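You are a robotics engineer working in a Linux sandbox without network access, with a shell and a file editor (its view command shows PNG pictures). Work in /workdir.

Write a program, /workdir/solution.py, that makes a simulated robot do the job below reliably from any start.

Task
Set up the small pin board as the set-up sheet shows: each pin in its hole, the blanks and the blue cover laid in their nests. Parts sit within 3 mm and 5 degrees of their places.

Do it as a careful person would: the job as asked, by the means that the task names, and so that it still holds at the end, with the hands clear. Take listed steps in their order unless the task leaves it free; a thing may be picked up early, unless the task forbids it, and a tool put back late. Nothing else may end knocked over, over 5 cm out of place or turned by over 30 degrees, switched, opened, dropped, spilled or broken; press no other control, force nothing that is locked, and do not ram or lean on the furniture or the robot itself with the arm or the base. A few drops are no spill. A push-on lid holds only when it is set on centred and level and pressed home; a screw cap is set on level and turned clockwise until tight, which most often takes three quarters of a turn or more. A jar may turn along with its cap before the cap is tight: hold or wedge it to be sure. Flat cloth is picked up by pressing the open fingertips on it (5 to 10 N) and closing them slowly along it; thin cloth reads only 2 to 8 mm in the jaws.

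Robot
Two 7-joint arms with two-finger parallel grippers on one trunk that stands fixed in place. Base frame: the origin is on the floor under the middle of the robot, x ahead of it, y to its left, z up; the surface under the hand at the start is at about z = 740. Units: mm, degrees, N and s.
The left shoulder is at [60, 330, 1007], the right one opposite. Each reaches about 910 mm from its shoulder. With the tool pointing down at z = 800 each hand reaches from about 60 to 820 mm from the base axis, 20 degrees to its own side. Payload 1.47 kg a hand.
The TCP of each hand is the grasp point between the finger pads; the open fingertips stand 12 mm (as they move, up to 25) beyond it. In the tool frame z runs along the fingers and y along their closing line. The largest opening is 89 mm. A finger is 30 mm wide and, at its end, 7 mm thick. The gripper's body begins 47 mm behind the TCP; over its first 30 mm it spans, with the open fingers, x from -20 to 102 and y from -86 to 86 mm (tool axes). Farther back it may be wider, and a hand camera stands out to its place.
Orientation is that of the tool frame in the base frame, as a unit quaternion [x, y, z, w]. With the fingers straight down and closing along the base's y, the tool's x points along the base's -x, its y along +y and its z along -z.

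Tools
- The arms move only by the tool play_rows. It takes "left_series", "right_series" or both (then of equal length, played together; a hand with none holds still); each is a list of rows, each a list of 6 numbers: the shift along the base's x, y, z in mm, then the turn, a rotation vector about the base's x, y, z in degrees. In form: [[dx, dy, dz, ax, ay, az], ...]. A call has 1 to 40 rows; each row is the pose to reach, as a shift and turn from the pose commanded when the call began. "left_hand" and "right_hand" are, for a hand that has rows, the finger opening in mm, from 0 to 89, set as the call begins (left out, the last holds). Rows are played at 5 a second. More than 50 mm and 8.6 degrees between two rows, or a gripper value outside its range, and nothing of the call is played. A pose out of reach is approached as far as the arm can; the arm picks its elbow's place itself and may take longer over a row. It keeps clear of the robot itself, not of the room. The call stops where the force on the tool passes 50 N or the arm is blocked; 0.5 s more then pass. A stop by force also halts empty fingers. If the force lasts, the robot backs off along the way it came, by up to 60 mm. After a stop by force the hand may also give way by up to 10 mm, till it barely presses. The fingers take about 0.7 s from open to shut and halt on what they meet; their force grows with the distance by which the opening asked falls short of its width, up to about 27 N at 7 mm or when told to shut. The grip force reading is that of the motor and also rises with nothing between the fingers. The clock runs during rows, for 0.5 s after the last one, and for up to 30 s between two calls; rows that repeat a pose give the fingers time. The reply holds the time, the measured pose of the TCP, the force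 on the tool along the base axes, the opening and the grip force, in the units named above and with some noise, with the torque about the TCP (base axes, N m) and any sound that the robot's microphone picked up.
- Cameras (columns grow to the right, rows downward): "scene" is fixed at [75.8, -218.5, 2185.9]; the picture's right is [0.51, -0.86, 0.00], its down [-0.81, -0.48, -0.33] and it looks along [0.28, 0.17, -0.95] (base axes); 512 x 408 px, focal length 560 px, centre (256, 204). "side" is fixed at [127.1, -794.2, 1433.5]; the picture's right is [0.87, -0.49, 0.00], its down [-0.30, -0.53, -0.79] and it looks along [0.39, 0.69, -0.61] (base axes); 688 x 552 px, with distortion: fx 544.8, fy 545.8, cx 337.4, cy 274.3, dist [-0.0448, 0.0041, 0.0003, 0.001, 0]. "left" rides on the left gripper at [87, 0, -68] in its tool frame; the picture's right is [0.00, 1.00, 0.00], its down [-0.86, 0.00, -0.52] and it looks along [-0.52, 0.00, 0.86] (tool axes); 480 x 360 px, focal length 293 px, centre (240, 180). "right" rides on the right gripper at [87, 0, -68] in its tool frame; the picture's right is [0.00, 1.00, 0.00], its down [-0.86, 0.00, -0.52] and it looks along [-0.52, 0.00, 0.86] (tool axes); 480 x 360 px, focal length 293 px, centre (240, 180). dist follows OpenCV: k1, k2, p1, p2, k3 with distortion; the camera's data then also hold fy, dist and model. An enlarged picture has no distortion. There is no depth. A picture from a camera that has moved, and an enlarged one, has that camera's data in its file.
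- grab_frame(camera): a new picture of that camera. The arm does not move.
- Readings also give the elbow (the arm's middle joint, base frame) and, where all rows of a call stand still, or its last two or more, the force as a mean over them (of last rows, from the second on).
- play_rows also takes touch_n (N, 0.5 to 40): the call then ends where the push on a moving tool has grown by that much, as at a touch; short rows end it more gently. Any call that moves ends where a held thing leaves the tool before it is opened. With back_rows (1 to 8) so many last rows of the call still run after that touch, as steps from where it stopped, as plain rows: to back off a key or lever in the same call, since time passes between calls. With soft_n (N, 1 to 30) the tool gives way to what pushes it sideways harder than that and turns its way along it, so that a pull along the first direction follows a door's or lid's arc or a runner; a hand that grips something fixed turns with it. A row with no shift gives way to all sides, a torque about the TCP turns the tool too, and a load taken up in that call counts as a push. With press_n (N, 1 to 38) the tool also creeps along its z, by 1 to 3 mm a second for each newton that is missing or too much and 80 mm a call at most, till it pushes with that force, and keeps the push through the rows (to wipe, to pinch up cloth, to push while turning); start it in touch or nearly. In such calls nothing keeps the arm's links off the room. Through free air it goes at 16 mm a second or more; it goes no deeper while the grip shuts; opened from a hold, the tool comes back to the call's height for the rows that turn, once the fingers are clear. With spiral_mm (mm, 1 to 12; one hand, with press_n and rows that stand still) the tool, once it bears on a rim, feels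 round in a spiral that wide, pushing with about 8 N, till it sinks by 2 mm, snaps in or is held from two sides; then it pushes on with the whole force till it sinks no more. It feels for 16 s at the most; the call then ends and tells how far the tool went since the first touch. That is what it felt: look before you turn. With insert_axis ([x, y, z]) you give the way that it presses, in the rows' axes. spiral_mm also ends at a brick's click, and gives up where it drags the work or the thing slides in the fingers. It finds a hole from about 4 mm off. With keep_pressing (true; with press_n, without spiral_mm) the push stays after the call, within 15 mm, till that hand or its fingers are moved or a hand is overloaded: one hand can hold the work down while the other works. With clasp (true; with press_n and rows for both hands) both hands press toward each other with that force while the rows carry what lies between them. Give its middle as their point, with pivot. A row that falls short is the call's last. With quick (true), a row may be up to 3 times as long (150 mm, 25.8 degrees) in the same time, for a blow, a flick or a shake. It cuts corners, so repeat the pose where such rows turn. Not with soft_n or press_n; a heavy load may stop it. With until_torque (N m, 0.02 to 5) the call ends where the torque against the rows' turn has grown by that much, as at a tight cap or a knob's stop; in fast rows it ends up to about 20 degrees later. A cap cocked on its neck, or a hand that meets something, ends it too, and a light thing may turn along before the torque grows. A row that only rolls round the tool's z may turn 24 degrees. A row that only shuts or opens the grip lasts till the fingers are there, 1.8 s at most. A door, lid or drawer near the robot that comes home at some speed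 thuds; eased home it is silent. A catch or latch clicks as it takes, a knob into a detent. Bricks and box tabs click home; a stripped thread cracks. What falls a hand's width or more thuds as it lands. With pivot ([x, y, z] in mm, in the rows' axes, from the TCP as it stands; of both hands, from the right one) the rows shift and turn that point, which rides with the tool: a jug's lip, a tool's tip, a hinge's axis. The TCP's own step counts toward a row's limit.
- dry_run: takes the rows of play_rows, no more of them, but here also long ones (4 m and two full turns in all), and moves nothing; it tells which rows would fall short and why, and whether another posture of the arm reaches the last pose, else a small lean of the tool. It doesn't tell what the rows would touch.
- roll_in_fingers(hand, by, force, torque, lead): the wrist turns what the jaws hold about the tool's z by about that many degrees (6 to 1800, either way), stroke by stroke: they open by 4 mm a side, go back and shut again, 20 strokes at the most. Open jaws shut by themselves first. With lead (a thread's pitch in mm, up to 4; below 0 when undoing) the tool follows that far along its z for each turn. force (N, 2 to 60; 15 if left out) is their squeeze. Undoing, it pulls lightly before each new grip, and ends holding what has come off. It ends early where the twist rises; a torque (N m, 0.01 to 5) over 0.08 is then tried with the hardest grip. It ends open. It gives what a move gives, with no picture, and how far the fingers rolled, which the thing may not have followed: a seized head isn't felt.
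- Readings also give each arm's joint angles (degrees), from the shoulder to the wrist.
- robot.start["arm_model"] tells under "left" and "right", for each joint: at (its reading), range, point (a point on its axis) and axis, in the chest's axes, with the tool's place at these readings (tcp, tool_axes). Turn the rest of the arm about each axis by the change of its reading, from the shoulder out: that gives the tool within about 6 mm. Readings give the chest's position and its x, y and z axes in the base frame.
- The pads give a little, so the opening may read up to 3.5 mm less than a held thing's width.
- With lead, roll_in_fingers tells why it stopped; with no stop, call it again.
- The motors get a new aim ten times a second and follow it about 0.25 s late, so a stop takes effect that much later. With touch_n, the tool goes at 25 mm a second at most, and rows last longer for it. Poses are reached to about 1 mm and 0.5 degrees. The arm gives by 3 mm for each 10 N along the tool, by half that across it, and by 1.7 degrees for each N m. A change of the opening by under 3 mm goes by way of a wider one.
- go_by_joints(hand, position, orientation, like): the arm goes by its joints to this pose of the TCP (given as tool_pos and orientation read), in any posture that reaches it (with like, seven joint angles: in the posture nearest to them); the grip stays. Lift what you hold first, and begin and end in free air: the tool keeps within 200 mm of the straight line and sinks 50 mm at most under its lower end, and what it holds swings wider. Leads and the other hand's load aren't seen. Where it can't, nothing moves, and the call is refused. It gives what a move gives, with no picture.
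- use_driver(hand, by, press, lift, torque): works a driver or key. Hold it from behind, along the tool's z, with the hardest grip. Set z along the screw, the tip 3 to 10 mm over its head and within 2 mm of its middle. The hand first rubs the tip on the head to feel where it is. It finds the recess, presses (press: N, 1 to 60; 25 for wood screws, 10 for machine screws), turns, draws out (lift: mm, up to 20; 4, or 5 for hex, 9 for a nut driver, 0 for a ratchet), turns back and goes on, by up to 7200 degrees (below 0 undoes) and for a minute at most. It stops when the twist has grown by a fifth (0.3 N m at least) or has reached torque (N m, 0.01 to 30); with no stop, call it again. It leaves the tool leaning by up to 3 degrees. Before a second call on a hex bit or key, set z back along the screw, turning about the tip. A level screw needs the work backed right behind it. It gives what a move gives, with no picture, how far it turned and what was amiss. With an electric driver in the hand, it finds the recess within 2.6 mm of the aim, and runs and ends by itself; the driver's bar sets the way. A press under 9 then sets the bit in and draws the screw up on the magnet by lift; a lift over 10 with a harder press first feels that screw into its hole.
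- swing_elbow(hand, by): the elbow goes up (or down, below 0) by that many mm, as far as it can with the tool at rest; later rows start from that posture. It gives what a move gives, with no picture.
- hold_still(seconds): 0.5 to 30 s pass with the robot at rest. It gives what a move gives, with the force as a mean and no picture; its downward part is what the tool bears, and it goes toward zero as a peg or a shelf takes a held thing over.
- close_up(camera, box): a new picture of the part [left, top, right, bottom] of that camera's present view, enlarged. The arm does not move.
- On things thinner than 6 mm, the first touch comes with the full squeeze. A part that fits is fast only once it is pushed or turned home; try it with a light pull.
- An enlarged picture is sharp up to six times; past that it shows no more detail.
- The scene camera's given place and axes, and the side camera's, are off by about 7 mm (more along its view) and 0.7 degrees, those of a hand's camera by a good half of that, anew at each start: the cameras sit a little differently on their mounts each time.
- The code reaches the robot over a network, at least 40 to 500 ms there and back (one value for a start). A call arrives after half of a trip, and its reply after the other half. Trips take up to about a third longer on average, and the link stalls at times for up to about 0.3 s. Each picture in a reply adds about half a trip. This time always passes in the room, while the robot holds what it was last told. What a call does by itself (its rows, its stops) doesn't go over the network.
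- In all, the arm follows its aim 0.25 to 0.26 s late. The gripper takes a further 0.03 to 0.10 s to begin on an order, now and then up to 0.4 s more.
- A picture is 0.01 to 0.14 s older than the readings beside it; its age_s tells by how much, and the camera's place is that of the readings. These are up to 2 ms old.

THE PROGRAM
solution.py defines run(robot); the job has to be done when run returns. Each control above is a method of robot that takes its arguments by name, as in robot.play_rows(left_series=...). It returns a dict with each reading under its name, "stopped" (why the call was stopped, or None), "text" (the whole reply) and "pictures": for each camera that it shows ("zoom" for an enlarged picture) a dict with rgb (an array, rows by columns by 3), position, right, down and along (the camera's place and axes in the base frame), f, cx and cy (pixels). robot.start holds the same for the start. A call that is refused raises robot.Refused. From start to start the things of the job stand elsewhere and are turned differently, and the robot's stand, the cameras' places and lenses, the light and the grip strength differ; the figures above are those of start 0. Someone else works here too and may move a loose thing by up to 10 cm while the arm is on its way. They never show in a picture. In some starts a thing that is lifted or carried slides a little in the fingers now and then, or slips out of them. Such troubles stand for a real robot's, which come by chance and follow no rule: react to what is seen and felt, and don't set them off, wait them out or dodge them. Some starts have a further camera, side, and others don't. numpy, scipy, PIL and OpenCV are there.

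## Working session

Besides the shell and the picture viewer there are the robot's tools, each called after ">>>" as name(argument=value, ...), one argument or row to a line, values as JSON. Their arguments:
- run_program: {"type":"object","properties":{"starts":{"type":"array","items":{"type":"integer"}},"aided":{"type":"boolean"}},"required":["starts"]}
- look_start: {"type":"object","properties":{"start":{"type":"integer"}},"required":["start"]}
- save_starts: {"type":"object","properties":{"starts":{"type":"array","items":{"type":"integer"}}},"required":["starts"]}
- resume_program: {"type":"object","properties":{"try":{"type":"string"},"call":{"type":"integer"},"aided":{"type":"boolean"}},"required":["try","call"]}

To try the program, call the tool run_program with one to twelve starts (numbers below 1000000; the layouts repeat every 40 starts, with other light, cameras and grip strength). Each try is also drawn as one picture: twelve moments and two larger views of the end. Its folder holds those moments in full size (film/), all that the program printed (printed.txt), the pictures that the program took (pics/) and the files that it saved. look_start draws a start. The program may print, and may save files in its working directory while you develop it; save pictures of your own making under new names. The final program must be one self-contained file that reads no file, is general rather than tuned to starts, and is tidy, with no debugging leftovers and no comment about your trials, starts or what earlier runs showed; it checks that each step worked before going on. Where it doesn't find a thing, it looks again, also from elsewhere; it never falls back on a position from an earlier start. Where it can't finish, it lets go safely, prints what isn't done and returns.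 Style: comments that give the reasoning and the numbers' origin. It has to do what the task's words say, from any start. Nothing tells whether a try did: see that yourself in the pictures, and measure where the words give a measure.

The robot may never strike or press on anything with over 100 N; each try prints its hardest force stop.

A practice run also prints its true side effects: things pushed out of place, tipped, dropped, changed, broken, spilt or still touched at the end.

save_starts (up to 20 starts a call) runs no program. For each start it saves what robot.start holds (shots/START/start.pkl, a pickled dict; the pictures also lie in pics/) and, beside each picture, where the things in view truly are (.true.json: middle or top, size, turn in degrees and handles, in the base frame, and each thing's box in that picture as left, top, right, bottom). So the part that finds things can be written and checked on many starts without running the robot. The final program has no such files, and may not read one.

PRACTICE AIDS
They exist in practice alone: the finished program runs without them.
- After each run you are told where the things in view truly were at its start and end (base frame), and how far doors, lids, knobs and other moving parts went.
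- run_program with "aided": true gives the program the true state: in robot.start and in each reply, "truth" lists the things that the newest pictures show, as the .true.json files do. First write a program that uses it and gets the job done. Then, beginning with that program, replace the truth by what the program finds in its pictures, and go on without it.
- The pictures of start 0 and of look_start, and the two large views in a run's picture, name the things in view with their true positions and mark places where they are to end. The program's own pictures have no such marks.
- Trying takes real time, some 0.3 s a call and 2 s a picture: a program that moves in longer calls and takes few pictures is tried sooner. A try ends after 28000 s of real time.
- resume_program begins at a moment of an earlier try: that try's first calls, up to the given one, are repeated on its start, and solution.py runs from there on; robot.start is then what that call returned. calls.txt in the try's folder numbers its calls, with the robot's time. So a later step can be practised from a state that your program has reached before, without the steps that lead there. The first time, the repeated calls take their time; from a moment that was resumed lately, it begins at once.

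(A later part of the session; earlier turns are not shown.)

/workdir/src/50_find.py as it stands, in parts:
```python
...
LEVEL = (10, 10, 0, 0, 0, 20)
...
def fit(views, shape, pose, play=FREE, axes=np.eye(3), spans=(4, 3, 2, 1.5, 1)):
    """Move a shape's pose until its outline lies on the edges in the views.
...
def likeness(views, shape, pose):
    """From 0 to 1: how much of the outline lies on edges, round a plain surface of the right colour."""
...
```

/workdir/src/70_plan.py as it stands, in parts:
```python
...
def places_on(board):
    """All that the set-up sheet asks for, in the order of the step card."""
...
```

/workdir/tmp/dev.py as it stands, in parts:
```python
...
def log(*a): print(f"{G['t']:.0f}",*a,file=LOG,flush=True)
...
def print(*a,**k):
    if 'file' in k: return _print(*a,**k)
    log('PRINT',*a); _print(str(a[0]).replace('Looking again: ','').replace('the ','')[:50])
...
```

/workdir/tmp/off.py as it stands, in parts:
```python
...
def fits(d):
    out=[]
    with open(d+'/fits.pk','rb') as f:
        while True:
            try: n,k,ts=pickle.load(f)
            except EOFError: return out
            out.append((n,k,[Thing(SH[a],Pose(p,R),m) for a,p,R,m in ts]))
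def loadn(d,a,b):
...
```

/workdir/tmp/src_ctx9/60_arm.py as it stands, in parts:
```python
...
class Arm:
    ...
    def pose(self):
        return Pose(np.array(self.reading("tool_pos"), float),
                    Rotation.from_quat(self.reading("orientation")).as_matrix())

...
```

>>> run_program(
  starts=[302,308,311,312,318,322,323,325],
  aided=true,
)

```text
start 302: the program ran to its end; ended at 1470 s after 833 calls; force stops 1, the hardest at 50 N; side effects: none; picture: runs/040_start302/film.png
truly, at the start (base frame, mm): nest pin middle [313.0, 249.0, 771.0], turned 167.0 degrees; nest pin middle [349.0, -3.0, 771.0], turned 94.0 degrees; nest pin middle [531.0, 355.0, 771.0], turned 77.0 degrees; nest pin middle [367.0, -110.0, 771.0], turned -28.0 degrees; nest pin middle [410.0, 150.0, 771.0], turned 60.0 degrees; nest pin middle [350.0, 30.0, 771.0], turned -75.0 degrees; nest pin middle [629.0, 423.0, 771.0], turned -152.0 degrees; nest pin middle [598.0, 173.0, 771.0], turned 29.0 degrees; nest pin middle [349.0, 72.0, 771.0], turned 77.0 degrees; nest pin middle [413.0, 425.0, 771.0], turned -152.0 degrees; nest pin middle [382.0, -42.0, 771.0], turned -137.0 degrees; strip blank middle [377.0, -333.0, 761.0], turned -96.0 degrees; strip blank middle [536.0, -350.0, 761.0], turned -96.0 degrees; notched blank middle [457.0, -342.0, 761.0], turned -96.0 degrees; notched blank middle [616.0, -359.0, 761.0], turned -96.0 degrees; pierced blank middle [646.0, 289.0, 761.0], turned -91.0 degrees
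truly, at the end (base frame, mm): nest pin middle [493.0, 78.0, 778.0], turned 161.0 degrees; nest pin middle [621.0, -178.0, 778.0], turned 88.0 degrees; nest pin middle [621.0, 14.0, 778.0], turned 79.0 degrees; nest pin middle [589.0, -82.0, 778.0], turned -21.0 degrees; nest pin middle [493.0, 14.0, 778.0], turned 54.0 degrees; nest pin middle [461.0, -82.0, 778.0], turned -75.0 degrees; nest pin middle [589.0, 110.0, 778.0], turned -144.0 degrees; nest pin middle [461.0, 110.0, 778.0], turned 15.0 degrees; nest pin middle [461.0, -178.0, 778.0], turned 83.0 degrees; nest pin middle [621.0, 78.0, 778.0], turned -147.0 degrees; nest pin middle [621.0, -114.0, 778.0], turned -131.0 degrees; strip blank middle [585.0, 40.0, 763.0], turned -90.0 degrees; strip blank middle [585.0, 41.0, 761.0], turned -90.0 degrees; notched blank middle [589.0, -143.0, 763.0], turned -90.0 degrees; notched blank middle [588.0, -143.0, 761.0], turned -90.0 degrees; pierced blank middle [461.0, -131.0, 761.0], turned -90.0 degrees
strip blank slipped out of fingers
pierced blank slipped out of fingers
pierced blank is not where it was
fingers missed pierced blank
fingers missed blue cover
strip blank does not sit right in fingers
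Not done: second strip blank, blue cover

start 308: the program ran to its end; ended at 1384 s after 700 calls; force stops 0; side effects: none; picture: runs/040_start308/film.png
truly, at the start (base frame, mm): nest pin middle [253.0, 296.0, 771.0], turned -113.0 degrees; nest pin middle [327.0, 306.0, 771.0], turned 163.0 degrees; nest pin middle [451.0, 83.0, 771.0], turned -165.0 degrees; nest pin middle [273.0, 47.0, 771.0], turned 15.0 degrees; nest pin middle [457.0, 164.0, 771.0], turned 57.0 degrees; nest pin middle [593.0, 158.0, 771.0], turned -118.0 degrees; nest pin middle [266.0, -64.0, 771.0], turned 119.0 degrees; nest pin middle [282.0, -128.0, 771.0], turned 150.0 degrees; nest pin middle [406.0, 132.0, 771.0], turned 70.0 degrees; nest pin middle [580.0, 70.0, 771.0], turned -63.0 degrees; nest pin middle [591.0, 2.0, 771.0], turned -30.0 degrees; strip blank middle [252.0, -463.0, 761.0], turned -99.0 degrees; strip blank middle [410.0, -487.0, 761.0], turned -99.0 degrees; notched blank middle [331.0, -475.0, 761.0], turned -99.0 degrees; notched blank middle [489.0, -499.0, 761.0], turned -99.0 degrees; pierced blank middle [530.0, 170.0, 761.0], turned -90.0 degrees
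truly, at the end (base frame, mm): nest pin middle [361.0, 10.0, 778.0], turned -108.0 degrees; nest pin middle [521.0, -22.0, 778.0], turned 169.0 degrees; nest pin middle [361.0, -182.0, 778.0], turned -171.0 degrees; nest pin middle [521.0, -278.0, 778.0], turned 9.0 degrees; nest pin middle [393.0, -22.0, 778.0], turned 48.0 degrees; nest pin middle [489.0, 10.0, 778.0], turned -124.0 degrees; nest pin middle [521.0, -214.0, 778.0], turned 113.0 degrees; nest pin middle [489.0, -182.0, 778.0], turned 158.0 degrees; nest pin middle [361.0, -278.0, 778.0], turned 64.0 degrees; nest pin middle [521.0, -86.0, 778.0], turned -68.0 degrees; nest pin middle [393.0, -86.0, 778.0], turned -30.0 degrees; strip blank middle [488.0, -59.0, 763.0], turned -90.0 degrees; strip blank middle [489.0, -59.0, 761.0], turned -90.0 degrees; notched blank middle [489.0, -242.0, 763.0], turned -91.0 degrees; notched blank middle [488.0, -243.0, 761.0], turned -90.0 degrees; pierced blank middle [361.0, -230.0, 761.0], turned -90.0 degrees
notched blank slipped out of fingers
blue cover slipped out of fingers
pin in A2 does not look right
The board is set up.

start 311: the program ran to its end; ended at 1283 s after 706 calls; force stops 0; side effects: none; picture: runs/040_start311/film.png
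truly, at the start (base frame, mm): nest pin middle [551.0, 458.0, 771.0], turned 1.0 degrees; nest pin middle [517.0, 152.0, 771.0], turned 48.0 degrees; nest pin middle [588.0, 441.0, 771.0], turned -151.0 degrees; nest pin middle [322.0, 410.0, 771.0], turned 31.0 degrees; nest pin middle [566.0, 221.0, 771.0], turned -70.0 degrees; nest pin middle [493.0, 439.0, 771.0], turned 130.0 degrees; nest pin middle [385.0, 80.0, 771.0], turned -147.0 degrees; nest pin middle [315.0, -150.0, 771.0], turned -1.0 degrees; nest pin middle [532.0, 318.0, 771.0], turned -36.0 degrees; nest pin middle [337.0, 90.0, 771.0], turned 106.0 degrees; nest pin middle [398.0, 463.0, 771.0], turned 109.0 degrees; strip blank middle [389.0, -382.0, 761.0], turned -85.0 degrees; strip blank middle [548.0, -368.0, 761.0], turned -85.0 degrees; notched blank middle [469.0, -375.0, 761.0], turned -85.0 degrees; notched blank middle [628.0, -361.0, 761.0], turned -85.0 degrees; pierced blank middle [675.0, 289.0, 761.0], turned -75.0 degrees
truly, at the end (base frame, mm): nest pin middle [621.0, 78.0, 778.0], turned -9.0 degrees; nest pin middle [461.0, -82.0, 778.0], turned 54.0 degrees; nest pin middle [589.0, 110.0, 778.0], turned -147.0 degrees; nest pin middle [493.0, 14.0, 778.0], turned 26.0 degrees; nest pin middle [461.0, -178.0, 778.0], turned -65.0 degrees; nest pin middle [621.0, 14.0, 778.0], turned 136.0 degrees; nest pin middle [621.0, -178.0, 778.0], turned -146.0 degrees; nest pin middle [589.0, -82.0, 778.0], turned -3.0 degrees; nest pin middle [493.0, 78.0, 778.0], turned -52.0 degrees; nest pin middle [621.0, -114.0, 778.0], turned 101.0 degrees; nest pin middle [461.0, 111.0, 778.0], turned 91.0 degrees; strip blank middle [578.0, 40.0, 763.0], turned -90.0 degrees; strip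 blank middle [589.0, 42.0, 761.0], turned 90.0 degrees; notched blank middle [589.0, -142.0, 763.0], turned -90.0 degrees; notched blank middle [589.0, -143.0, 761.0], turned -89.0 degrees; pierced blank middle [461.0, -130.0, 761.0], turned -90.0 degrees
pin is not where it was
strip blank slipped out of fingers
pierced blank slipped out of fingers
The board is set up.

start 312: the program ran to its end; ended at 1317 s after 697 calls; force stops 0; side effects: none; picture: runs/040_start312/film.png
truly, at the start (base frame, mm): nest pin middle [343.0, 393.0, 771.0], turned -78.0 degrees; nest pin middle [236.0, 102.0, 771.0], turned -7.0 degrees; nest pin middle [270.0, 36.0, 771.0], turned 172.0 degrees; nest pin middle [229.0, -29.0, 771.0], turned 9.0 degrees; nest pin middle [245.0, 363.0, 771.0], turned -64.0 degrees; nest pin middle [430.0, 437.0, 771.0], turned 3.0 degrees; nest pin middle [238.0, -82.0, 771.0], turned 177.0 degrees; nest pin middle [321.0, 350.0, 771.0], turned -117.0 degrees; nest pin middle [587.0, 0.0, 771.0], turned -110.0 degrees; nest pin middle [594.0, 93.0, 771.0], turned -141.0 degrees; nest pin middle [428.0, 159.0, 771.0], turned -43.0 degrees; strip blank middle [268.0, -415.0, 761.0], turned -97.0 degrees; strip blank middle [426.0, -435.0, 761.0], turned -97.0 degrees; notched blank middle [347.0, -425.0, 761.0], turned -97.0 degrees; notched blank middle [506.0, -444.0, 761.0], turned -97.0 degrees; pierced blank middle [573.0, 206.0, 761.0], turned -100.0 degrees
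truly, at the end (base frame, mm): nest pin middle [521.0, 28.0, 778.0], turned -99.0 degrees; nest pin middle [361.0, -132.0, 778.0], turned -1.0 degrees; nest pin middle [521.0, -228.0, 778.0], turned 171.0 degrees; nest pin middle [521.0, -164.0, 778.0], turned 9.0 degrees; nest pin middle [361.0, 61.0, 778.0], turned -56.0 degrees; nest pin middle [489.0, 60.0, 778.0], turned 3.0 degrees; nest pin middle [489.0, -132.0, 778.0], turned -169.0 degrees; nest pin middle [521.0, -36.0, 778.0], turned -117.0 degrees; nest pin middle [393.0, -36.0, 778.0], turned -116.0 degrees; nest pin middle [393.0, 28.0, 778.0], turned 169.0 degrees; nest pin middle [361.0, -228.0, 778.0], turned -42.0 degrees; strip blank middle [489.0, -8.0, 763.0], turned -89.0 degrees; strip blank middle [486.0, -10.0, 761.0], turned 92.0 degrees; notched blank middle [489.0, -192.0, 763.0], turned -90.0 degrees; notched blank middle [489.0, -192.0, 761.0], turned -90.0 degrees; pierced blank middle [361.0, -179.0, 761.0], turned -90.0 degrees
pin slipped out of fingers
notched blank slipped out of fingers
pierced blank slipped out of fingers
The board is set up.

start 318: the program ran to its end; ended at 1427 s after 777 calls; force stops 0; side effects: none; picture: runs/040_start318/film.png
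truly, at the start (base frame, mm): nest pin middle [568.0, 252.0, 771.0], turned 153.0 degrees; nest pin middle [642.0, 222.0, 771.0], turned -139.0 degrees; nest pin middle [298.0, -69.0, 771.0], turned -162.0 degrees; nest pin middle [513.0, 59.0, 771.0], turned 43.0 degrees; nest pin middle [497.0, 297.0, 771.0], turned -169.0 degrees; nest pin middle [302.0, -173.0, 771.0], turned -122.0 degrees; nest pin middle [277.0, 120.0, 771.0], turned 167.0 degrees; nest pin middle [339.0, -2.0, 771.0], turned 145.0 degrees; nest pin middle [424.0, 351.0, 771.0], turned 30.0 degrees; nest pin middle [333.0, 326.0, 771.0], turned 83.0 degrees; nest pin middle [614.0, 28.0, 771.0], turned 135.0 degrees; strip blank middle [338.0, -420.0, 761.0], turned -102.0 degrees; strip blank middle [494.0, -454.0, 761.0], turned -102.0 degrees; notched blank middle [416.0, -437.0, 761.0], turned -102.0 degrees; notched blank middle [572.0, -472.0, 761.0], turned -102.0 degrees; pierced blank middle [585.0, 131.0, 761.0], turned -87.0 degrees
truly, at the end (base frame, mm): nest pin middle [571.0, -22.0, 778.0], turned 162.0 degrees; nest pin middle [539.0, 10.0, 778.0], turned -130.0 degrees; nest pin middle [571.0, -214.0, 778.0], turned -157.0 degrees; nest pin middle [411.0, -278.0, 778.0], turned 48.0 degrees; nest pin middle [411.0, 10.0, 778.0], turned 156.0 degrees; nest pin middle [539.0, -182.0, 778.0], turned -109.0 degrees; nest pin middle [411.0, -182.0, 778.0], turned 168.0 degrees; nest pin middle [571.0, -278.0, 778.0], turned 140.0 degrees; nest pin middle [571.0, -86.0, 778.0], turned 34.0 degrees; nest pin middle [443.0, -22.0, 778.0], turned 68.0 degrees; nest pin middle [443.0, -86.0, 778.0], turned 123.0 degrees; strip blank middle [539.0, -58.0, 763.0], turned -88.0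 degrees; strip blank middle [539.0, -59.0, 761.0], turned -90.0 degrees; notched blank middle [539.0, -243.0, 761.0], turned -91.0 degrees; notched blank middle [539.0, -243.0, 763.0], turned -90.0 degrees; pierced blank middle [411.0, -230.0, 761.0], turned -90.0 degrees
pin slipped out of fingers
notched blank slipped out of fingers
pierced blank slipped out of fingers
no way found to place second notched blank
no way found to place second notched blank
notched blank is not where it was
Not done: second notched blank

start 322: the program ran to its end; ended at 1661 s after 810 calls; force stops 0; side effects: none; picture: runs/040_start322/film.png
truly, at the start (base frame, mm): nest pin middle [368.0, 32.0, 771.0], turned -168.0 degrees; nest pin middle [404.0, 58.0, 771.0], turned -94.0 degrees; nest pin middle [521.0, 258.0, 771.0], turned -84.0 degrees; nest pin middle [696.0, -29.0, 771.0], turned 111.0 degrees; nest pin middle [389.0, -97.0, 771.0], turned 80.0 degrees; nest pin middle [334.0, -16.0, 771.0], turned 148.0 degrees; nest pin middle [619.0, 292.0, 771.0], turned 82.0 degrees; nest pin middle [385.0, -159.0, 771.0], turned 50.0 degrees; nest pin middle [344.0, -63.0, 771.0], turned 5.0 degrees; nest pin middle [425.0, 308.0, 771.0], turned 175.0 degrees; nest pin middle [387.0, 326.0, 771.0], turned -5.0 degrees; strip blank middle [357.0, -472.0, 761.0], turned -76.0 degrees; strip blank middle [512.0, -435.0, 761.0], turned -76.0 degrees; notched blank middle [435.0, -454.0, 761.0], turned -76.0 degrees; notched blank middle [590.0, -416.0, 761.0], turned -76.0 degrees; pierced blank middle [639.0, 154.0, 761.0], turned -91.0 degrees
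truly, at the end (base frame, mm): nest pin middle [461.0, -278.0, 778.0], turned -168.0 degrees; nest pin middle [493.0, -86.0, 778.0], turned -89.0 degrees; nest pin middle [621.0, -22.0, 778.0], turned -91.0 degrees; nest pin middle [494.0, -22.0, 778.0], turned 94.0 degrees; nest pin middle [621.0, -278.0, 778.0], turned 75.0 degrees; nest pin middle [461.0, -182.0, 778.0], turned 148.0 degrees; nest pin middle [589.0, 10.0, 778.0], turned 79.0 degrees; nest pin middle [589.0, -182.0, 778.0], turned 45.0 degrees; nest pin middle [621.0, -214.0, 778.0], turned 10.0 degrees; nest pin middle [621.0, -86.0, 778.0], turned 169.0 degrees; nest pin middle [461.0, 11.0, 778.0], turned -18.0 degrees; strip blank middle [579.0, -59.0, 763.0], turned 90.0 degrees; strip blank middle [589.0, -59.0, 761.0], turned 90.0 degrees; notched blank middle [589.0, -242.0, 763.0], turned -90.0 degrees; notched blank middle [589.0, -242.0, 761.0], turned -90.0 degrees; pierced blank middle [461.0, -230.0, 761.0], turned -90.0 degrees
notched blank slipped out of fingers
pierced blank slipped out of fingers
notched blank is not where it was
notched blank is not where it was
no way found to place notched blank
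notched blank is not where it was
Not done: notched blank

start 323: the program ran to its end; ended at 1353 s after 751 calls; force stops 0; side effects: none; picture: runs/040_start323/film.png
truly, at the start (base frame, mm): nest pin middle [235.0, 87.0, 771.0], turned 101.0 degrees; nest pin middle [213.0, 38.0, 771.0], turned 2.0 degrees; nest pin middle [224.0, 189.0, 771.0], turned 134.0 degrees; nest pin middle [282.0, 456.0, 771.0], turned -117.0 degrees; nest pin middle [220.0, 305.0, 771.0], turned -54.0 degrees; nest pin middle [514.0, 231.0, 771.0], turned -48.0 degrees; nest pin middle [337.0, 494.0, 771.0], turned 14.0 degrees; nest pin middle [584.0, 110.0, 771.0], turned 155.0 degrees; nest pin middle [222.0, 448.0, 771.0], turned 97.0 degrees; nest pin middle [447.0, 220.0, 771.0], turned -111.0 degrees; nest pin middle [423.0, 265.0, 771.0], turned 12.0 degrees; strip blank middle [282.0, -348.0, 761.0], turned -84.0 degrees; strip blank middle [441.0, -330.0, 761.0], turned -84.0 degrees; notched blank middle [362.0, -339.0, 761.0], turned -84.0 degrees; notched blank middle [521.0, -322.0, 761.0], turned -84.0 degrees; pierced blank middle [564.0, 357.0, 761.0], turned -94.0 degrees
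truly, at the end (base frame, mm): nest pin middle [521.0, -64.0, 778.0], turned 101.0 degrees; nest pin middle [489.0, -32.0, 778.0], turned 5.0 degrees; nest pin middle [521.0, -128.0, 778.0], turned 139.0 degrees; nest pin middle [521.0, 128.0, 778.0], turned -123.0 degrees; nest pin middle [361.0, -32.0, 778.0], turned -48.0 degrees; nest pin middle [361.0, 161.0, 778.0], turned 11.0 degrees; nest pin middle [489.0, 160.0, 778.0], turned 9.0 degrees; nest pin middle [393.0, 64.0, 778.0], turned 161.0 degrees; nest pin middle [521.0, 64.0, 778.0], turned 91.0 degrees; nest pin middle [361.0, -128.0, 778.0], turned -140.0 degrees; nest pin middle [393.0, 128.0, 778.0], turned 12.0 degrees; strip blank middle [489.0, 91.0, 763.0], turned -90.0 degrees; strip blank middle [489.0, 92.0, 761.0], turned 89.0 degrees; notched blank middle [490.0, -92.0, 763.0], turned -90.0 degrees; notched blank middle [488.0, -92.0, 761.0], turned -91.0 degrees; pierced blank middle [361.0, -80.0, 761.0], turned -90.0 degrees
pin is not where it was
left hand touches something
notched blank slipped out of fingers
blue cover slipped out of fingers
The board is set up.

start 325: the program ran to its end; ended at 1070 s after 612 calls; force stops 1, the hardest at 50 N; side effects: none; picture: runs/040_start325/film.png
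truly, at the start (base frame, mm): nest pin middle [283.0, 414.0, 771.0], turned -167.0 degrees; nest pin middle [475.0, 179.0, 771.0], turned -26.0 degrees; nest pin middle [292.0, -43.0, 771.0], turned -21.0 degrees; nest pin middle [280.0, 136.0, 771.0], turned 18.0 degrees; nest pin middle [447.0, 409.0, 771.0], turned 169.0 degrees; nest pin middle [639.0, 119.0, 771.0], turned -123.0 degrees; nest pin middle [324.0, 142.0, 771.0], turned -93.0 degrees; nest pin middle [338.0, -14.0, 771.0], turned -48.0 degrees; nest pin middle [636.0, 160.0, 771.0], turned 4.0 degrees; nest pin middle [549.0, 156.0, 771.0], turned -42.0 degrees; nest pin middle [652.0, 287.0, 771.0], turned -7.0 degrees; strip blank middle [337.0, -402.0, 761.0], turned -98.0 degrees; strip blank middle [496.0, -425.0, 761.0], turned -98.0 degrees; notched blank middle [417.0, -413.0, 761.0], turned -98.0 degrees; notched blank middle [575.0, -436.0, 761.0], turned -98.0 degrees; pierced blank middle [566.0, 251.0, 761.0], turned -89.0 degrees
truly, at the end (base frame, mm): nest pin middle [571.0, 14.0, 778.0], turned -142.0 degrees; nest pin middle [411.0, -178.0, 778.0], turned -25.0 degrees; nest pin middle [539.0, -82.0, 778.0], turned -24.0 degrees; nest pin middle [571.0, -178.0, 778.0], turned 11.0 degrees; nest pin middle [571.0, 78.0, 778.0], turned 174.0 degrees; nest pin middle [443.0, 78.0, 778.0], turned -152.0 degrees; nest pin middle [411.0, -82.0, 778.0], turned -114.0 degrees; nest pin middle [571.0, -114.0, 778.0], turned -48.0 degrees; nest pin middle [411.0, 111.0, 778.0], turned -27.0 degrees; nest pin middle [443.0, 14.0, 778.0], turned -48.0 degrees; nest pin middle [539.0, 110.0, 778.0], turned -3.0 degrees; strip blank middle [538.0, 40.0, 763.0], turned -89.0 degrees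; strip blank middle [539.0, 41.0, 761.0], turned -90.0 degrees; notched blank middle [539.0, -142.0, 763.0], turned -92.0 degrees; notched blank middle [539.0, -142.0, 761.0], turned -90.0 degrees; pierced blank middle [412.0, -131.0, 761.0], turned -90.0 degrees
strip blank slipped out of fingers
notched blank slipped out of fingers
The board is set up.
```

```bash
cd /workdir && cp tmp/solution_037.py solution.py; for s in 318 322 311; do echo == $s; awk '/INDUCED/{f=1} f' runs/040_start$s/log.txt | grep -v "^[0-9]*    \. " | grep -v "+ pin\|FAIL in\| held v" | sed 's/ blank//g; s/moved \[[^]]*\]//; s/cost.*//; s/  */ /g' | cut -c1-130; done
```

```text
== 318
858 INDUCED
862 PRINT Looking again: the notched slipped out of the fingers
914 STOCK v 89 104 17 9 real 1201
914 + notched [ 522.4 -245.3 762. ] tilt 0 yaw -90 m 0.55 err [-0.6 0.7 -1. ] tilt 0/0
949 SHOVE notched [ 522.4 -245.3 762. ] tilt 0 yaw -90 m 0.55 right [18. 4. 0.]
953 inspect v 105 notched [ 521.7 -246.1 762. ] tilt 0 yaw -90 m 0.75 err [-1.3 -0.1 -1. ] tilt 0/0
968 inspect v 106 notched [ 538.1 -241.9 762. ] tilt 0 yaw -91 m 0.83 err [-0.9 1.1 1. ] tilt 0/0
975 MOVE pierced [585.4 130.8 762. ] tilt 0 yaw 92 m 0.84 -> pierced left 
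980 inspect v 107 pierced [585.2 130.2 762. ] tilt 0 yaw 93 m 0.92 err [ 0.2 -0.8 1. ] tilt 0/0
996 INDUCED
1000 PRINT Looking again: the pierced slipped out of the fingers
1053 STOCK v 108 123 17 9 real 1557
1053 + pierced [515.6 -78.6 766. ] tilt 1 yaw 90 m 0.56 err [-0.4 0.4 1. ] tilt 1/0
1053 MOVE pierced [515.6 -78.6 766. ] tilt 1 yaw 90 m 0.56 -> pierced left 
1090 inspect v 125 pierced [515.8 -79.4 766.2] tilt 0 yaw 90 m 0.80 err [-0.2 -0.4 1.2] tilt 0/0
1128 inspect v 127 pierced [ 411.6 -230.2 762. ] tilt 0 yaw -90 m 0.94 err [ 0.6 -0.2 1. ] tilt 0/0
1128 MOVE blue cover [495.5 155.2 758. ] tilt 0 yaw 87 m 0.80 -> blue cover left 
1135 inspect v 128 blue cover [495.5 154.9 758. ] tilt 0 yaw 87 m 0.94 
1177 inspect v 131 blue cover [411.2 -53. 778. ] tilt 0 yaw -90 m 0.88 
1189 STOCK v 132 135 16 9 real 1911
1189 - notched [ 538.1 -241.9 762. ] tilt 0 yaw -91 m 0.86
1227 SHOVE strip [530.6 -59.2 763.8] tilt 0 yaw 91 m 0.59 right [10. 1.9 0. ]
1233 inspect v 137 strip [529.8 -59.7 763. ] tilt 1 yaw 91 m 0.71 err [-0.2 0.3 -0. ] tilt 1/0
1252 inspect v 139 strip [538.6 -57.6 763.9] tilt 0 yaw 92 m 0.76 err [-0.4 0.4 0.9] tilt 0/0
1252 PRINT Looking again: no way found to place the second notched
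1306 STOCK v 140 155 16 9 real 2118
1306 PRINT Looking again: no way found to place the second notched
1384 STOCK v 156 171 17 9 real 2305
1384 + notched [228.6 353.9 742. ] tilt 0 yaw -90 m 0.41 err [-310.4 596.9 -19. ] tilt 0/0
1384 DRY left hand would fall short: row 18, 19, 20, 21 (row 18: joint 1 at its end (1 is at the shoulder); short by 25.0 mm and 0
1384 MOVE notched [228.6 353.9 742. ] tilt 0 yaw -90 m 0.41 -> second notched left 
1420 PRINT Looking again: the notched is not where it was
1427 PRINT Not done: second notched
1427 END real 2333 cpu 537 pics 172 board 475.11 -150.17 760.0 -90.05
== 322
947 INDUCED
952 PRINT Looking again: the notched slipped out of the fingers
1011 STOCK v 72 87 17 9 real 1256
1011 + notched [ 572.6 -244.8 762. ] tilt 0 yaw -90 m 0.46 err [-0.4 0.2 -1. ] tilt 0/0
1046 SHOVE notched [ 572.6 -244.8 762. ] tilt 0 yaw -90 m 0.46 right [18. 3.6 0. ]
1050 inspect v 88 notched [ 572. -244.1 762. ] tilt 0 yaw -90 m 0.81 err [-1. 0.9 -1. ] tilt 0/0
1068 inspect v 89 notched [ 588.1 -241.3 762. ] tilt 0 yaw -90 m 0.84 err [-0.9 0.7 -1. ] tilt 0/0
1075 MOVE pierced [638.7 153.8 762. ] tilt 0 yaw 90 m 0.82 -> pierced left 
1081 inspect v 90 pierced [638.2 153.1 762. ] tilt 0 yaw 89 m 0.90 err [-0.8 -0.9 1. ] tilt 0/0
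1098 INDUCED
1101 PRINT Looking again: the pierced slipped out of the fingers
1161 STOCK v 91 106 17 9 real 1650
1161 + pierced [571.5 -68. 767. ] tilt 2 yaw 92 m 0.46 err [-0.5 -0. 2. ] tilt 2/0
1196 MOVE pierced [571.5 -68. 767. ] tilt 2 yaw 92 m 0.46 -> pierced right 
1204 inspect v 108 pierced [571.6 -67.3 766.5] tilt 0 yaw 92 m 0.69 err [-0.4 0.7 1.5] tilt 0/0
1248 inspect v 110 pierced [ 461.6 -229.7 762. ] tilt 0 yaw -90 m 0.92 err [0.6 0.3 1. ] tilt 0/0
1258 MOVE blue cover [535.1 152.1 758. ] tilt 0 yaw 87 m 0.79 -> blue cover left 
1264 inspect v 111 blue cover [534.9 151.8 758. ] tilt 0 yaw 87 m 0.95 
1304 inspect v 114 blue cover [461.4 -52.6 778. ] tilt 0 yaw -90 m 0.90 
1318 STOCK v 115 118 17 9 real 2015
1318 + notched [531.1 -53. 762. ] tilt 0 yaw -90 m 0.38 err [-57.9 189. -1. ] tilt 0/0
1318 - notched [ 588.1 -241.3 762. ] tilt 0 yaw -90 m 0.85
1356 SHOVE notched [531.1 -53. 762. ] tilt 0 yaw -90 m 0.38 right [ 0.2 -90. 0. ]
1362 PRINT Looking again: the notched is not where it was
1422 STOCK v 120 135 17 9 real 2200
1422 + notched [ 509.8 -207.2 761.3] tilt 3 yaw 90 m 0.37 err [-79.2 34.8 0.3] tilt 3/0
1457 MOVE notched [ 509.8 -207.2 761.3] tilt 3 yaw 90 m 0.37 -> notched right 
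1463 PRINT Looking again: the notched is not where it was
1524 STOCK v 138 153 16 9 real 2394
1524 PRINT Looking again: no way found to place the notched
1610 STOCK v 154 169 17 9 real 2560
1610 + notched [ 451.9 -317.5 760.6] tilt 2 yaw -2 m 0.39 err [-137.1 -75.5 -0.4] tilt 2/0
1645 SHOVE notched [ 451.9 -317.5 760.6] tilt 2 yaw -2 m 0.39 right [-23.2 -22. 0. ]
1651 PRINT Looking again: the notched is not where it was
1660 PRINT Not done: notched
1660 END real 2596 cpu 618 pics 171 board 525.2 -150.14 760.0 -90.01
== 311
788 INDUCED
792 PRINT Looking again: the strip slipped out of the fingers
843 STOCK v 82 97 17 9 real 1094
843 + strip [576.6 41.6 764. ] tilt 1 yaw 90 m 0.54 err [ 0.6 -0.4 1. ] tilt 1/0
875 SHOVE strip [576.6 41.6 764. ] tilt 1 yaw 90 m 0.54 right [13.9 1.1 0. ]
882 inspect v 99 strip [576.2 41.4 763.6] tilt 0 yaw 90 m 0.78 err [ 0.2 -0.6 0.6] tilt 0/0
898 inspect v 101 strip [588.5 42.3 763.6] tilt 0 yaw 89 m 0.79 err [-0.5 0.3 0.6] tilt 0/0
898 MOVE notched [ 627.9 -360.4 762. ] tilt 0 yaw -85 m 0.92 -> notched right 
904 inspect v 102 notched [ 627.8 -360.5 762. ] tilt 0 yaw -85 m 0.94 err [-0.2 0.5 1. ] tilt 0/0
941 inspect v 105 notched [ 588.6 -142.8 762. ] tilt 0 yaw -89 m 0.93 err [-0.4 0.2 1. ] tilt 0/0
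941 MOVE notched [ 468.6 -375.1 762. ] tilt 0 yaw -85 m 0.92 -> second notched right 
946 inspect v 106 notched [ 468.5 -375.2 762. ] tilt 0 yaw -85 m 0.94 err [-0.5 -0.2 1. ] tilt 0/0
982 inspect v 109 notched [ 588.8 -142.2 764. ] tilt 0 yaw -90 m 0.92 err [-0.2 -0.2 1. ] tilt 0/0
991 MOVE pierced [675.2 289.5 762. ] tilt 0 yaw 105 m 0.81 -> pierced left 
996 inspect v 110 pierced [675.3 289.4 762. ] tilt 0 yaw 105 m 0.92 err [0.3 0.4 1. ] tilt 0/0
1013 INDUCED
1016 PRINT Looking again: the pierced slipped out of the fingers
1066 STOCK v 111 126 17 9 real 1574
1066 + pierced [558.2 5.6 764.9] tilt 4 yaw 96 m 0.68 err [0.2 0.6 0.9] tilt 4/6
1100 MOVE pierced [558.2 5.6 764.9] tilt 4 yaw 96 m 0.68 -> pierced right 
1107 inspect v 128 pierced [557.9 5.7 764.9] tilt 7 yaw 97 m 0.89 err [-0.1 0.7 0.9] tilt 7/6
1148 inspect v 130 pierced [ 461.3 -129.3 762. ] tilt 0 yaw -90 m 0.94 err [0.3 0.7 1. ] tilt 0/0
1158 SHOVE blue cover [689.5 109.5 758. ] tilt 0 yaw 89 m 0.80 left [10.8 10.5 0. ]
1164 inspect v 131 blue cover [689.3 110. 758. ] tilt 0 yaw 89 m 0.90 
1181 inspect v 132 blue cover [696.1 114.2 758. ] tilt 0 yaw 89 m 0.93 
1181 MOVE blue cover [696.1 114.2 758. ] tilt 0 yaw 89 m 0.93 -> blue cover left 
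1190 inspect v 133 blue cover [696.4 113.9 758. ] tilt 0 yaw 89 m 0.95 
1233 inspect v 136 blue cover [460.6 47.3 778. ] tilt 0 yaw -90 m 0.89 
1244 STOCK v 137 140 17 9 real 1876
1283 PRINT The board is set up.
1283 END real 1897 cpu 253 pics 140 board 525.02 -50.11 760.0 -90.01
```

```bash
cd /workdir && for s in 302 312; do echo == $s; awk '/INDUCED/{f++} f>1' runs/040_start$s/log.txt | grep -v "^[0-9]*    \. " | grep -v "+ pin\|FAIL in" | sed 's/ blank//g; s/moved \[[^]]*\]//; s/cost.*//; s/  */ /g' | cut -c1-120; done; cat > tmp/d1.py <<'E'
exec(open('/workdir/tmp/off.py').read())
for s in (302,308,311,312,318,322,323,325):
    d=f'runs/040_start{s}'; F=fits(d)
    for l in open(d+'/log.txt'):
        w=l.split()
        if len(w)>4 and w[1]=='STOCK' and int(w[4])-int(w[3])==3:
            a,b=int(w[3]),int(w[4]); V=loadn(d,a,b); board=[ts for n,k,ts in F if k=='scene'][0][0].pose; P=places_on(board)
            tr={t['name'][:5]+str(t['centre'][2]):t['centre'] for v in V for t in v.truth if 'strip' in t['name']}
            print(s,a,[round(likeness(V,p.shape,fit(V,p.shape,p.pose,LEVEL)),2) for p in (P[12],P[14])],{k:(np.array(c)-P[12].pose.p)[:2].round() for k,c in tr.items()})
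E
python3 tmp/d1.py | sed 's/np.float64//g; s/array//g'
```

```text
== 302
870 INDUCED
874 PRINT Looking again: the pierced slipped out of the fingers
923 STOCK v 93 108 17 9 real 1320
923 + pierced [571.3 2.5 765.9] tilt 1 yaw 88 m 0.52 err [-0.7 0.5 0.9] tilt 1/0
958 SHOVE pierced [571.3 2.5 765.9] tilt 1 yaw 88 m 0.52 right [-23.4 -21.8 0. ]
965 inspect v 110 pierced [572.3 2.3 766.2] tilt 0 yaw 88 m 0.82 err [0.3 0.3 1.2] tilt 0/0
980 PRINT Looking again: the pierced is not where it was
1035 STOCK v 113 128 17 9 real 1691
1035 + pierced [572. 2. 766.4] tilt 1 yaw 88 m 0.56 err [-0. 0. 1.4] tilt 1/0
1069 SHOVE pierced [572. 2. 766.4] tilt 1 yaw 88 m 0.56 right [-23.4 -21.9 0. ]
1076 inspect v 130 pierced [571.5 2.3 765.2] tilt 1 yaw 88 m 0.82 err [-0.5 0.3 0.2] tilt 1/0
1096 inspect v 132 pierced [560.8 -7.1 765.8] tilt 7 yaw 88 m 0.87 err [ 0.8 -0.1 1.8] tilt 7/7
1096 MOVE pierced [560.8 -7.1 765.8] tilt 7 yaw 88 m 0.87 -> pierced right 
1107 inspect v 134 pierced [560.5 -7. 764.7] tilt 7 yaw 88 m 0.88 err [0.5 0. 0.7] tilt 7/7
1124 PRINT Looking again: the fingers missed the pierced
1177 STOCK v 135 150 17 9 real 2065
1177 + pierced [564.7 -7.8 765.8] tilt 0 yaw 93 m 0.55 err [ 0.7 -0.8 0.8] tilt 0/0
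1210 MOVE pierced [564.7 -7.8 765.8] tilt 0 yaw 93 m 0.55 -> pierced right 
1217 inspect v 152 pierced [564.4 -7.2 766. ] tilt 0 yaw 93 m 0.78 err [ 0.4 -0.2 1. ] tilt 0/0
1237 held v 153 m 0.81 slid [ 1.2 0. -2.4] [ 0.5 -0.5 -1.1] err [-0.3 0.4 0.2] tilt 0/3
1253 inspect v 154 pierced [ 461.3 -130.4 762. ] tilt 0 yaw -90 m 0.92 err [0.3 0.6 1. ] tilt 0/0
1262 MOVE blue cover [571.8 266.1 758. ] tilt 0 yaw 78 m 0.75 -> blue cover left 
1266 inspect v 155 blue cover [571.2 266. 758. ] tilt 0 yaw 79 m 0.82 
1277 PRINT Looking again: the fingers missed the blue cover
1326 STOCK v 156 171 17 9 real 2284
1326 + blue cover [545.5 362.7 758. ] tilt 0 yaw 76 m 0.86 
1360 SHOVE strip [572.7 35.2 763.6] tilt 0 yaw 96 m 0.57 right [17.8 7.4 0. ]
1367 inspect v 173 strip [572.8 35.1 763.3] tilt 0 yaw 96 m 0.72 err [-0.2 0.1 0.3] tilt 0/0
1387 inspect v 175 strip [586.5 41.4 763.4] tilt 0 yaw 95 m 0.57 err [-0.5 -0.6 0.4] tilt 0/0
1387 SHOVE strip [586.5 41.4 763.4] tilt 0 yaw 95 m 0.57 right [4. 1.2 0. ]
1392 inspect v 177 strip [586.9 40.9 763.2] tilt 0 yaw 95 m 0.64 err [-0.1 -1.1 0.2] tilt 0/0
1407 inspect v 179 strip [586.8 41.5 763.2] tilt 1 yaw 95 m 0.58 err [-0.2 -0.5 0.2] tilt 1/0
1407 SHOVE strip [586.8 41.5 763.2] tilt 1 yaw 95 m 0.58 right [3.8 1.2 0. ]
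1410 inspect v 181 strip [587. 41.6 763.5] tilt 0 yaw 95 m 0.60 err [-0. -0.4 0.5] tilt 0/0
1430 inspect v 183 strip [587.2 41.4 763.2] tilt 1 yaw 94 m 0.56 err [ 0.2 -0.6 0.2] tilt 1/0
1430 MOVE strip [587.2 41.4 763.2] tilt 1 yaw 94 m 0.56 -> second strip right 
1437 inspect v 185 strip [587.3 41.9 763.1] tilt 1 yaw 95 m 0.64 err [ 0.3 -0.1 0.1] tilt 1/0
1460 PRINT Looking again: the strip does not sit right in the fingers
1470 PRINT Not done: second strip, blue cover
1470 END real 2435 cpu 479 pics 186 board 525.11 -50.24 760.0 -90.02
== 312
1004 INDUCED
1008 PRINT Looking again: the pierced slipped out of the fingers
1059 STOCK v 110 125 17 9 real 1356
1059 + pierced [467. -56.5 765.6] tilt 1 yaw 96 m 0.54 err [-0. -0.5 0.6] tilt 1/0
1059 MOVE pierced [467. -56.5 765.6] tilt 1 yaw 96 m 0.54 -> pierced left 
1096 inspect v 127 pierced [467.1 -56.2 765.8] tilt 1 yaw 96 m 0.79 err [ 0.1 -0.2 0.8] tilt 1/0
1114 held v 128 m 0.74 slid [-2.4 0.2 -2.5] [-0.4 -0.6 -0.1] err [-0.3 -0.7 0.8] tilt 1/4
1130 inspect v 129 pierced [ 361. -179.5 762. ] tilt 0 yaw -90 m 0.95 err [-0. -0.5 1. ] tilt 0/0
1130 MOVE blue cover [470.4 340. 758. ] tilt 0 yaw 142 m 0.83 -> blue cover left 
1137 inspect v 130 blue cover [470.7 340. 758. ] tilt 0 yaw 142 m 0.94 
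1159 held v 131 m 0.84 slid [-0. 0.2 1.8] [-0. -0.2 0.2] 
1165 held v 132 m 0.85 slid [ 0.2 0.1 -0.3] [ 0. 0.1 -0.1] 
1179 inspect v 133 blue cover [361.1 -2.6 778. ] tilt 0 yaw -90 m 0.87 
1190 STOCK v 134 137 17 9 real 1668
1190 - pin [361.3 60. 777.5] tilt 0 yaw -6 m 0.49
1227 SHOVE strip [482. -11. 763.9] tilt 1 yaw 91 m 0.67 right [8.6 3.7 0. ]
1234 inspect v 139 strip [481.9 -11.1 763.9] tilt 0 yaw 91 m 0.75 err [-0.1 -0.1 0.9] tilt 0/0
1249 inspect v 141 strip [482.1 -11.3 763.8] tilt 0 yaw 91 m 0.74 err [ 0.1 -0.3 0.8] tilt 0/0
1249 SHOVE strip [482.1 -11.3 763.8] tilt 0 yaw 91 m 0.74 right [8.4 4. 0. ]
1253 inspect v 143 strip [482. -11.3 763.4] tilt 1 yaw 91 m 0.74 err [ 0. -0.3 0.4] tilt 1/0
1270 inspect v 145 strip [489.5 -8.2 765.8] tilt 2 yaw 92 m 0.73 err [ 0.5 -0.2 2.8] tilt 2/0
1278 STOCK v 146 149 17 9 real 1846
1317 PRINT The board is set up.
1317 END real 1871 cpu 291 pics 149 board 425.06 -100.04 760.0 -90.08
308 117 [(0.95), (0.84)] {'strip763.0': ([-1., -1.]), 'strip761.0': ([-0., -1.])}
308 140 [(0.95), (0.84)] {'strip763.0': ([-1., -1.]), 'strip761.0': ([-0., -1.])}
311 137 [(0.59), (0.86)] {'strip763.0': ([-11.,  -2.]), 'strip761.0': ([-0.,  0.])}
312 134 [(0.44), (0.84)] {'strip763.0': ([-7., -3.]), 'strip761.0': ([-3., -2.])}
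312 146 [(0.65), (0.85)] {'strip763.0': ([-0.,  0.]), 'strip761.0': ([-3., -2.])}
318 132 [(0.54), (0.85)] {'strip763.0': ([-9., -2.]), 'strip761.0': ([-0., -1.])}
322 115 [(0.57), (0.85)] {'strip763.0': ([-10.,  -1.]), 'strip761.0': ([-0., -1.])}
323 153 [(0.93), (0.82)] {'strip763.0': ([ 0., -1.]), 'strip761.0': ([ 0., -0.])}
325 116 [(0.92), (0.83)] {'strip763.0': ([-1., -2.]), 'strip761.0': ([ 0., -1.])}
```

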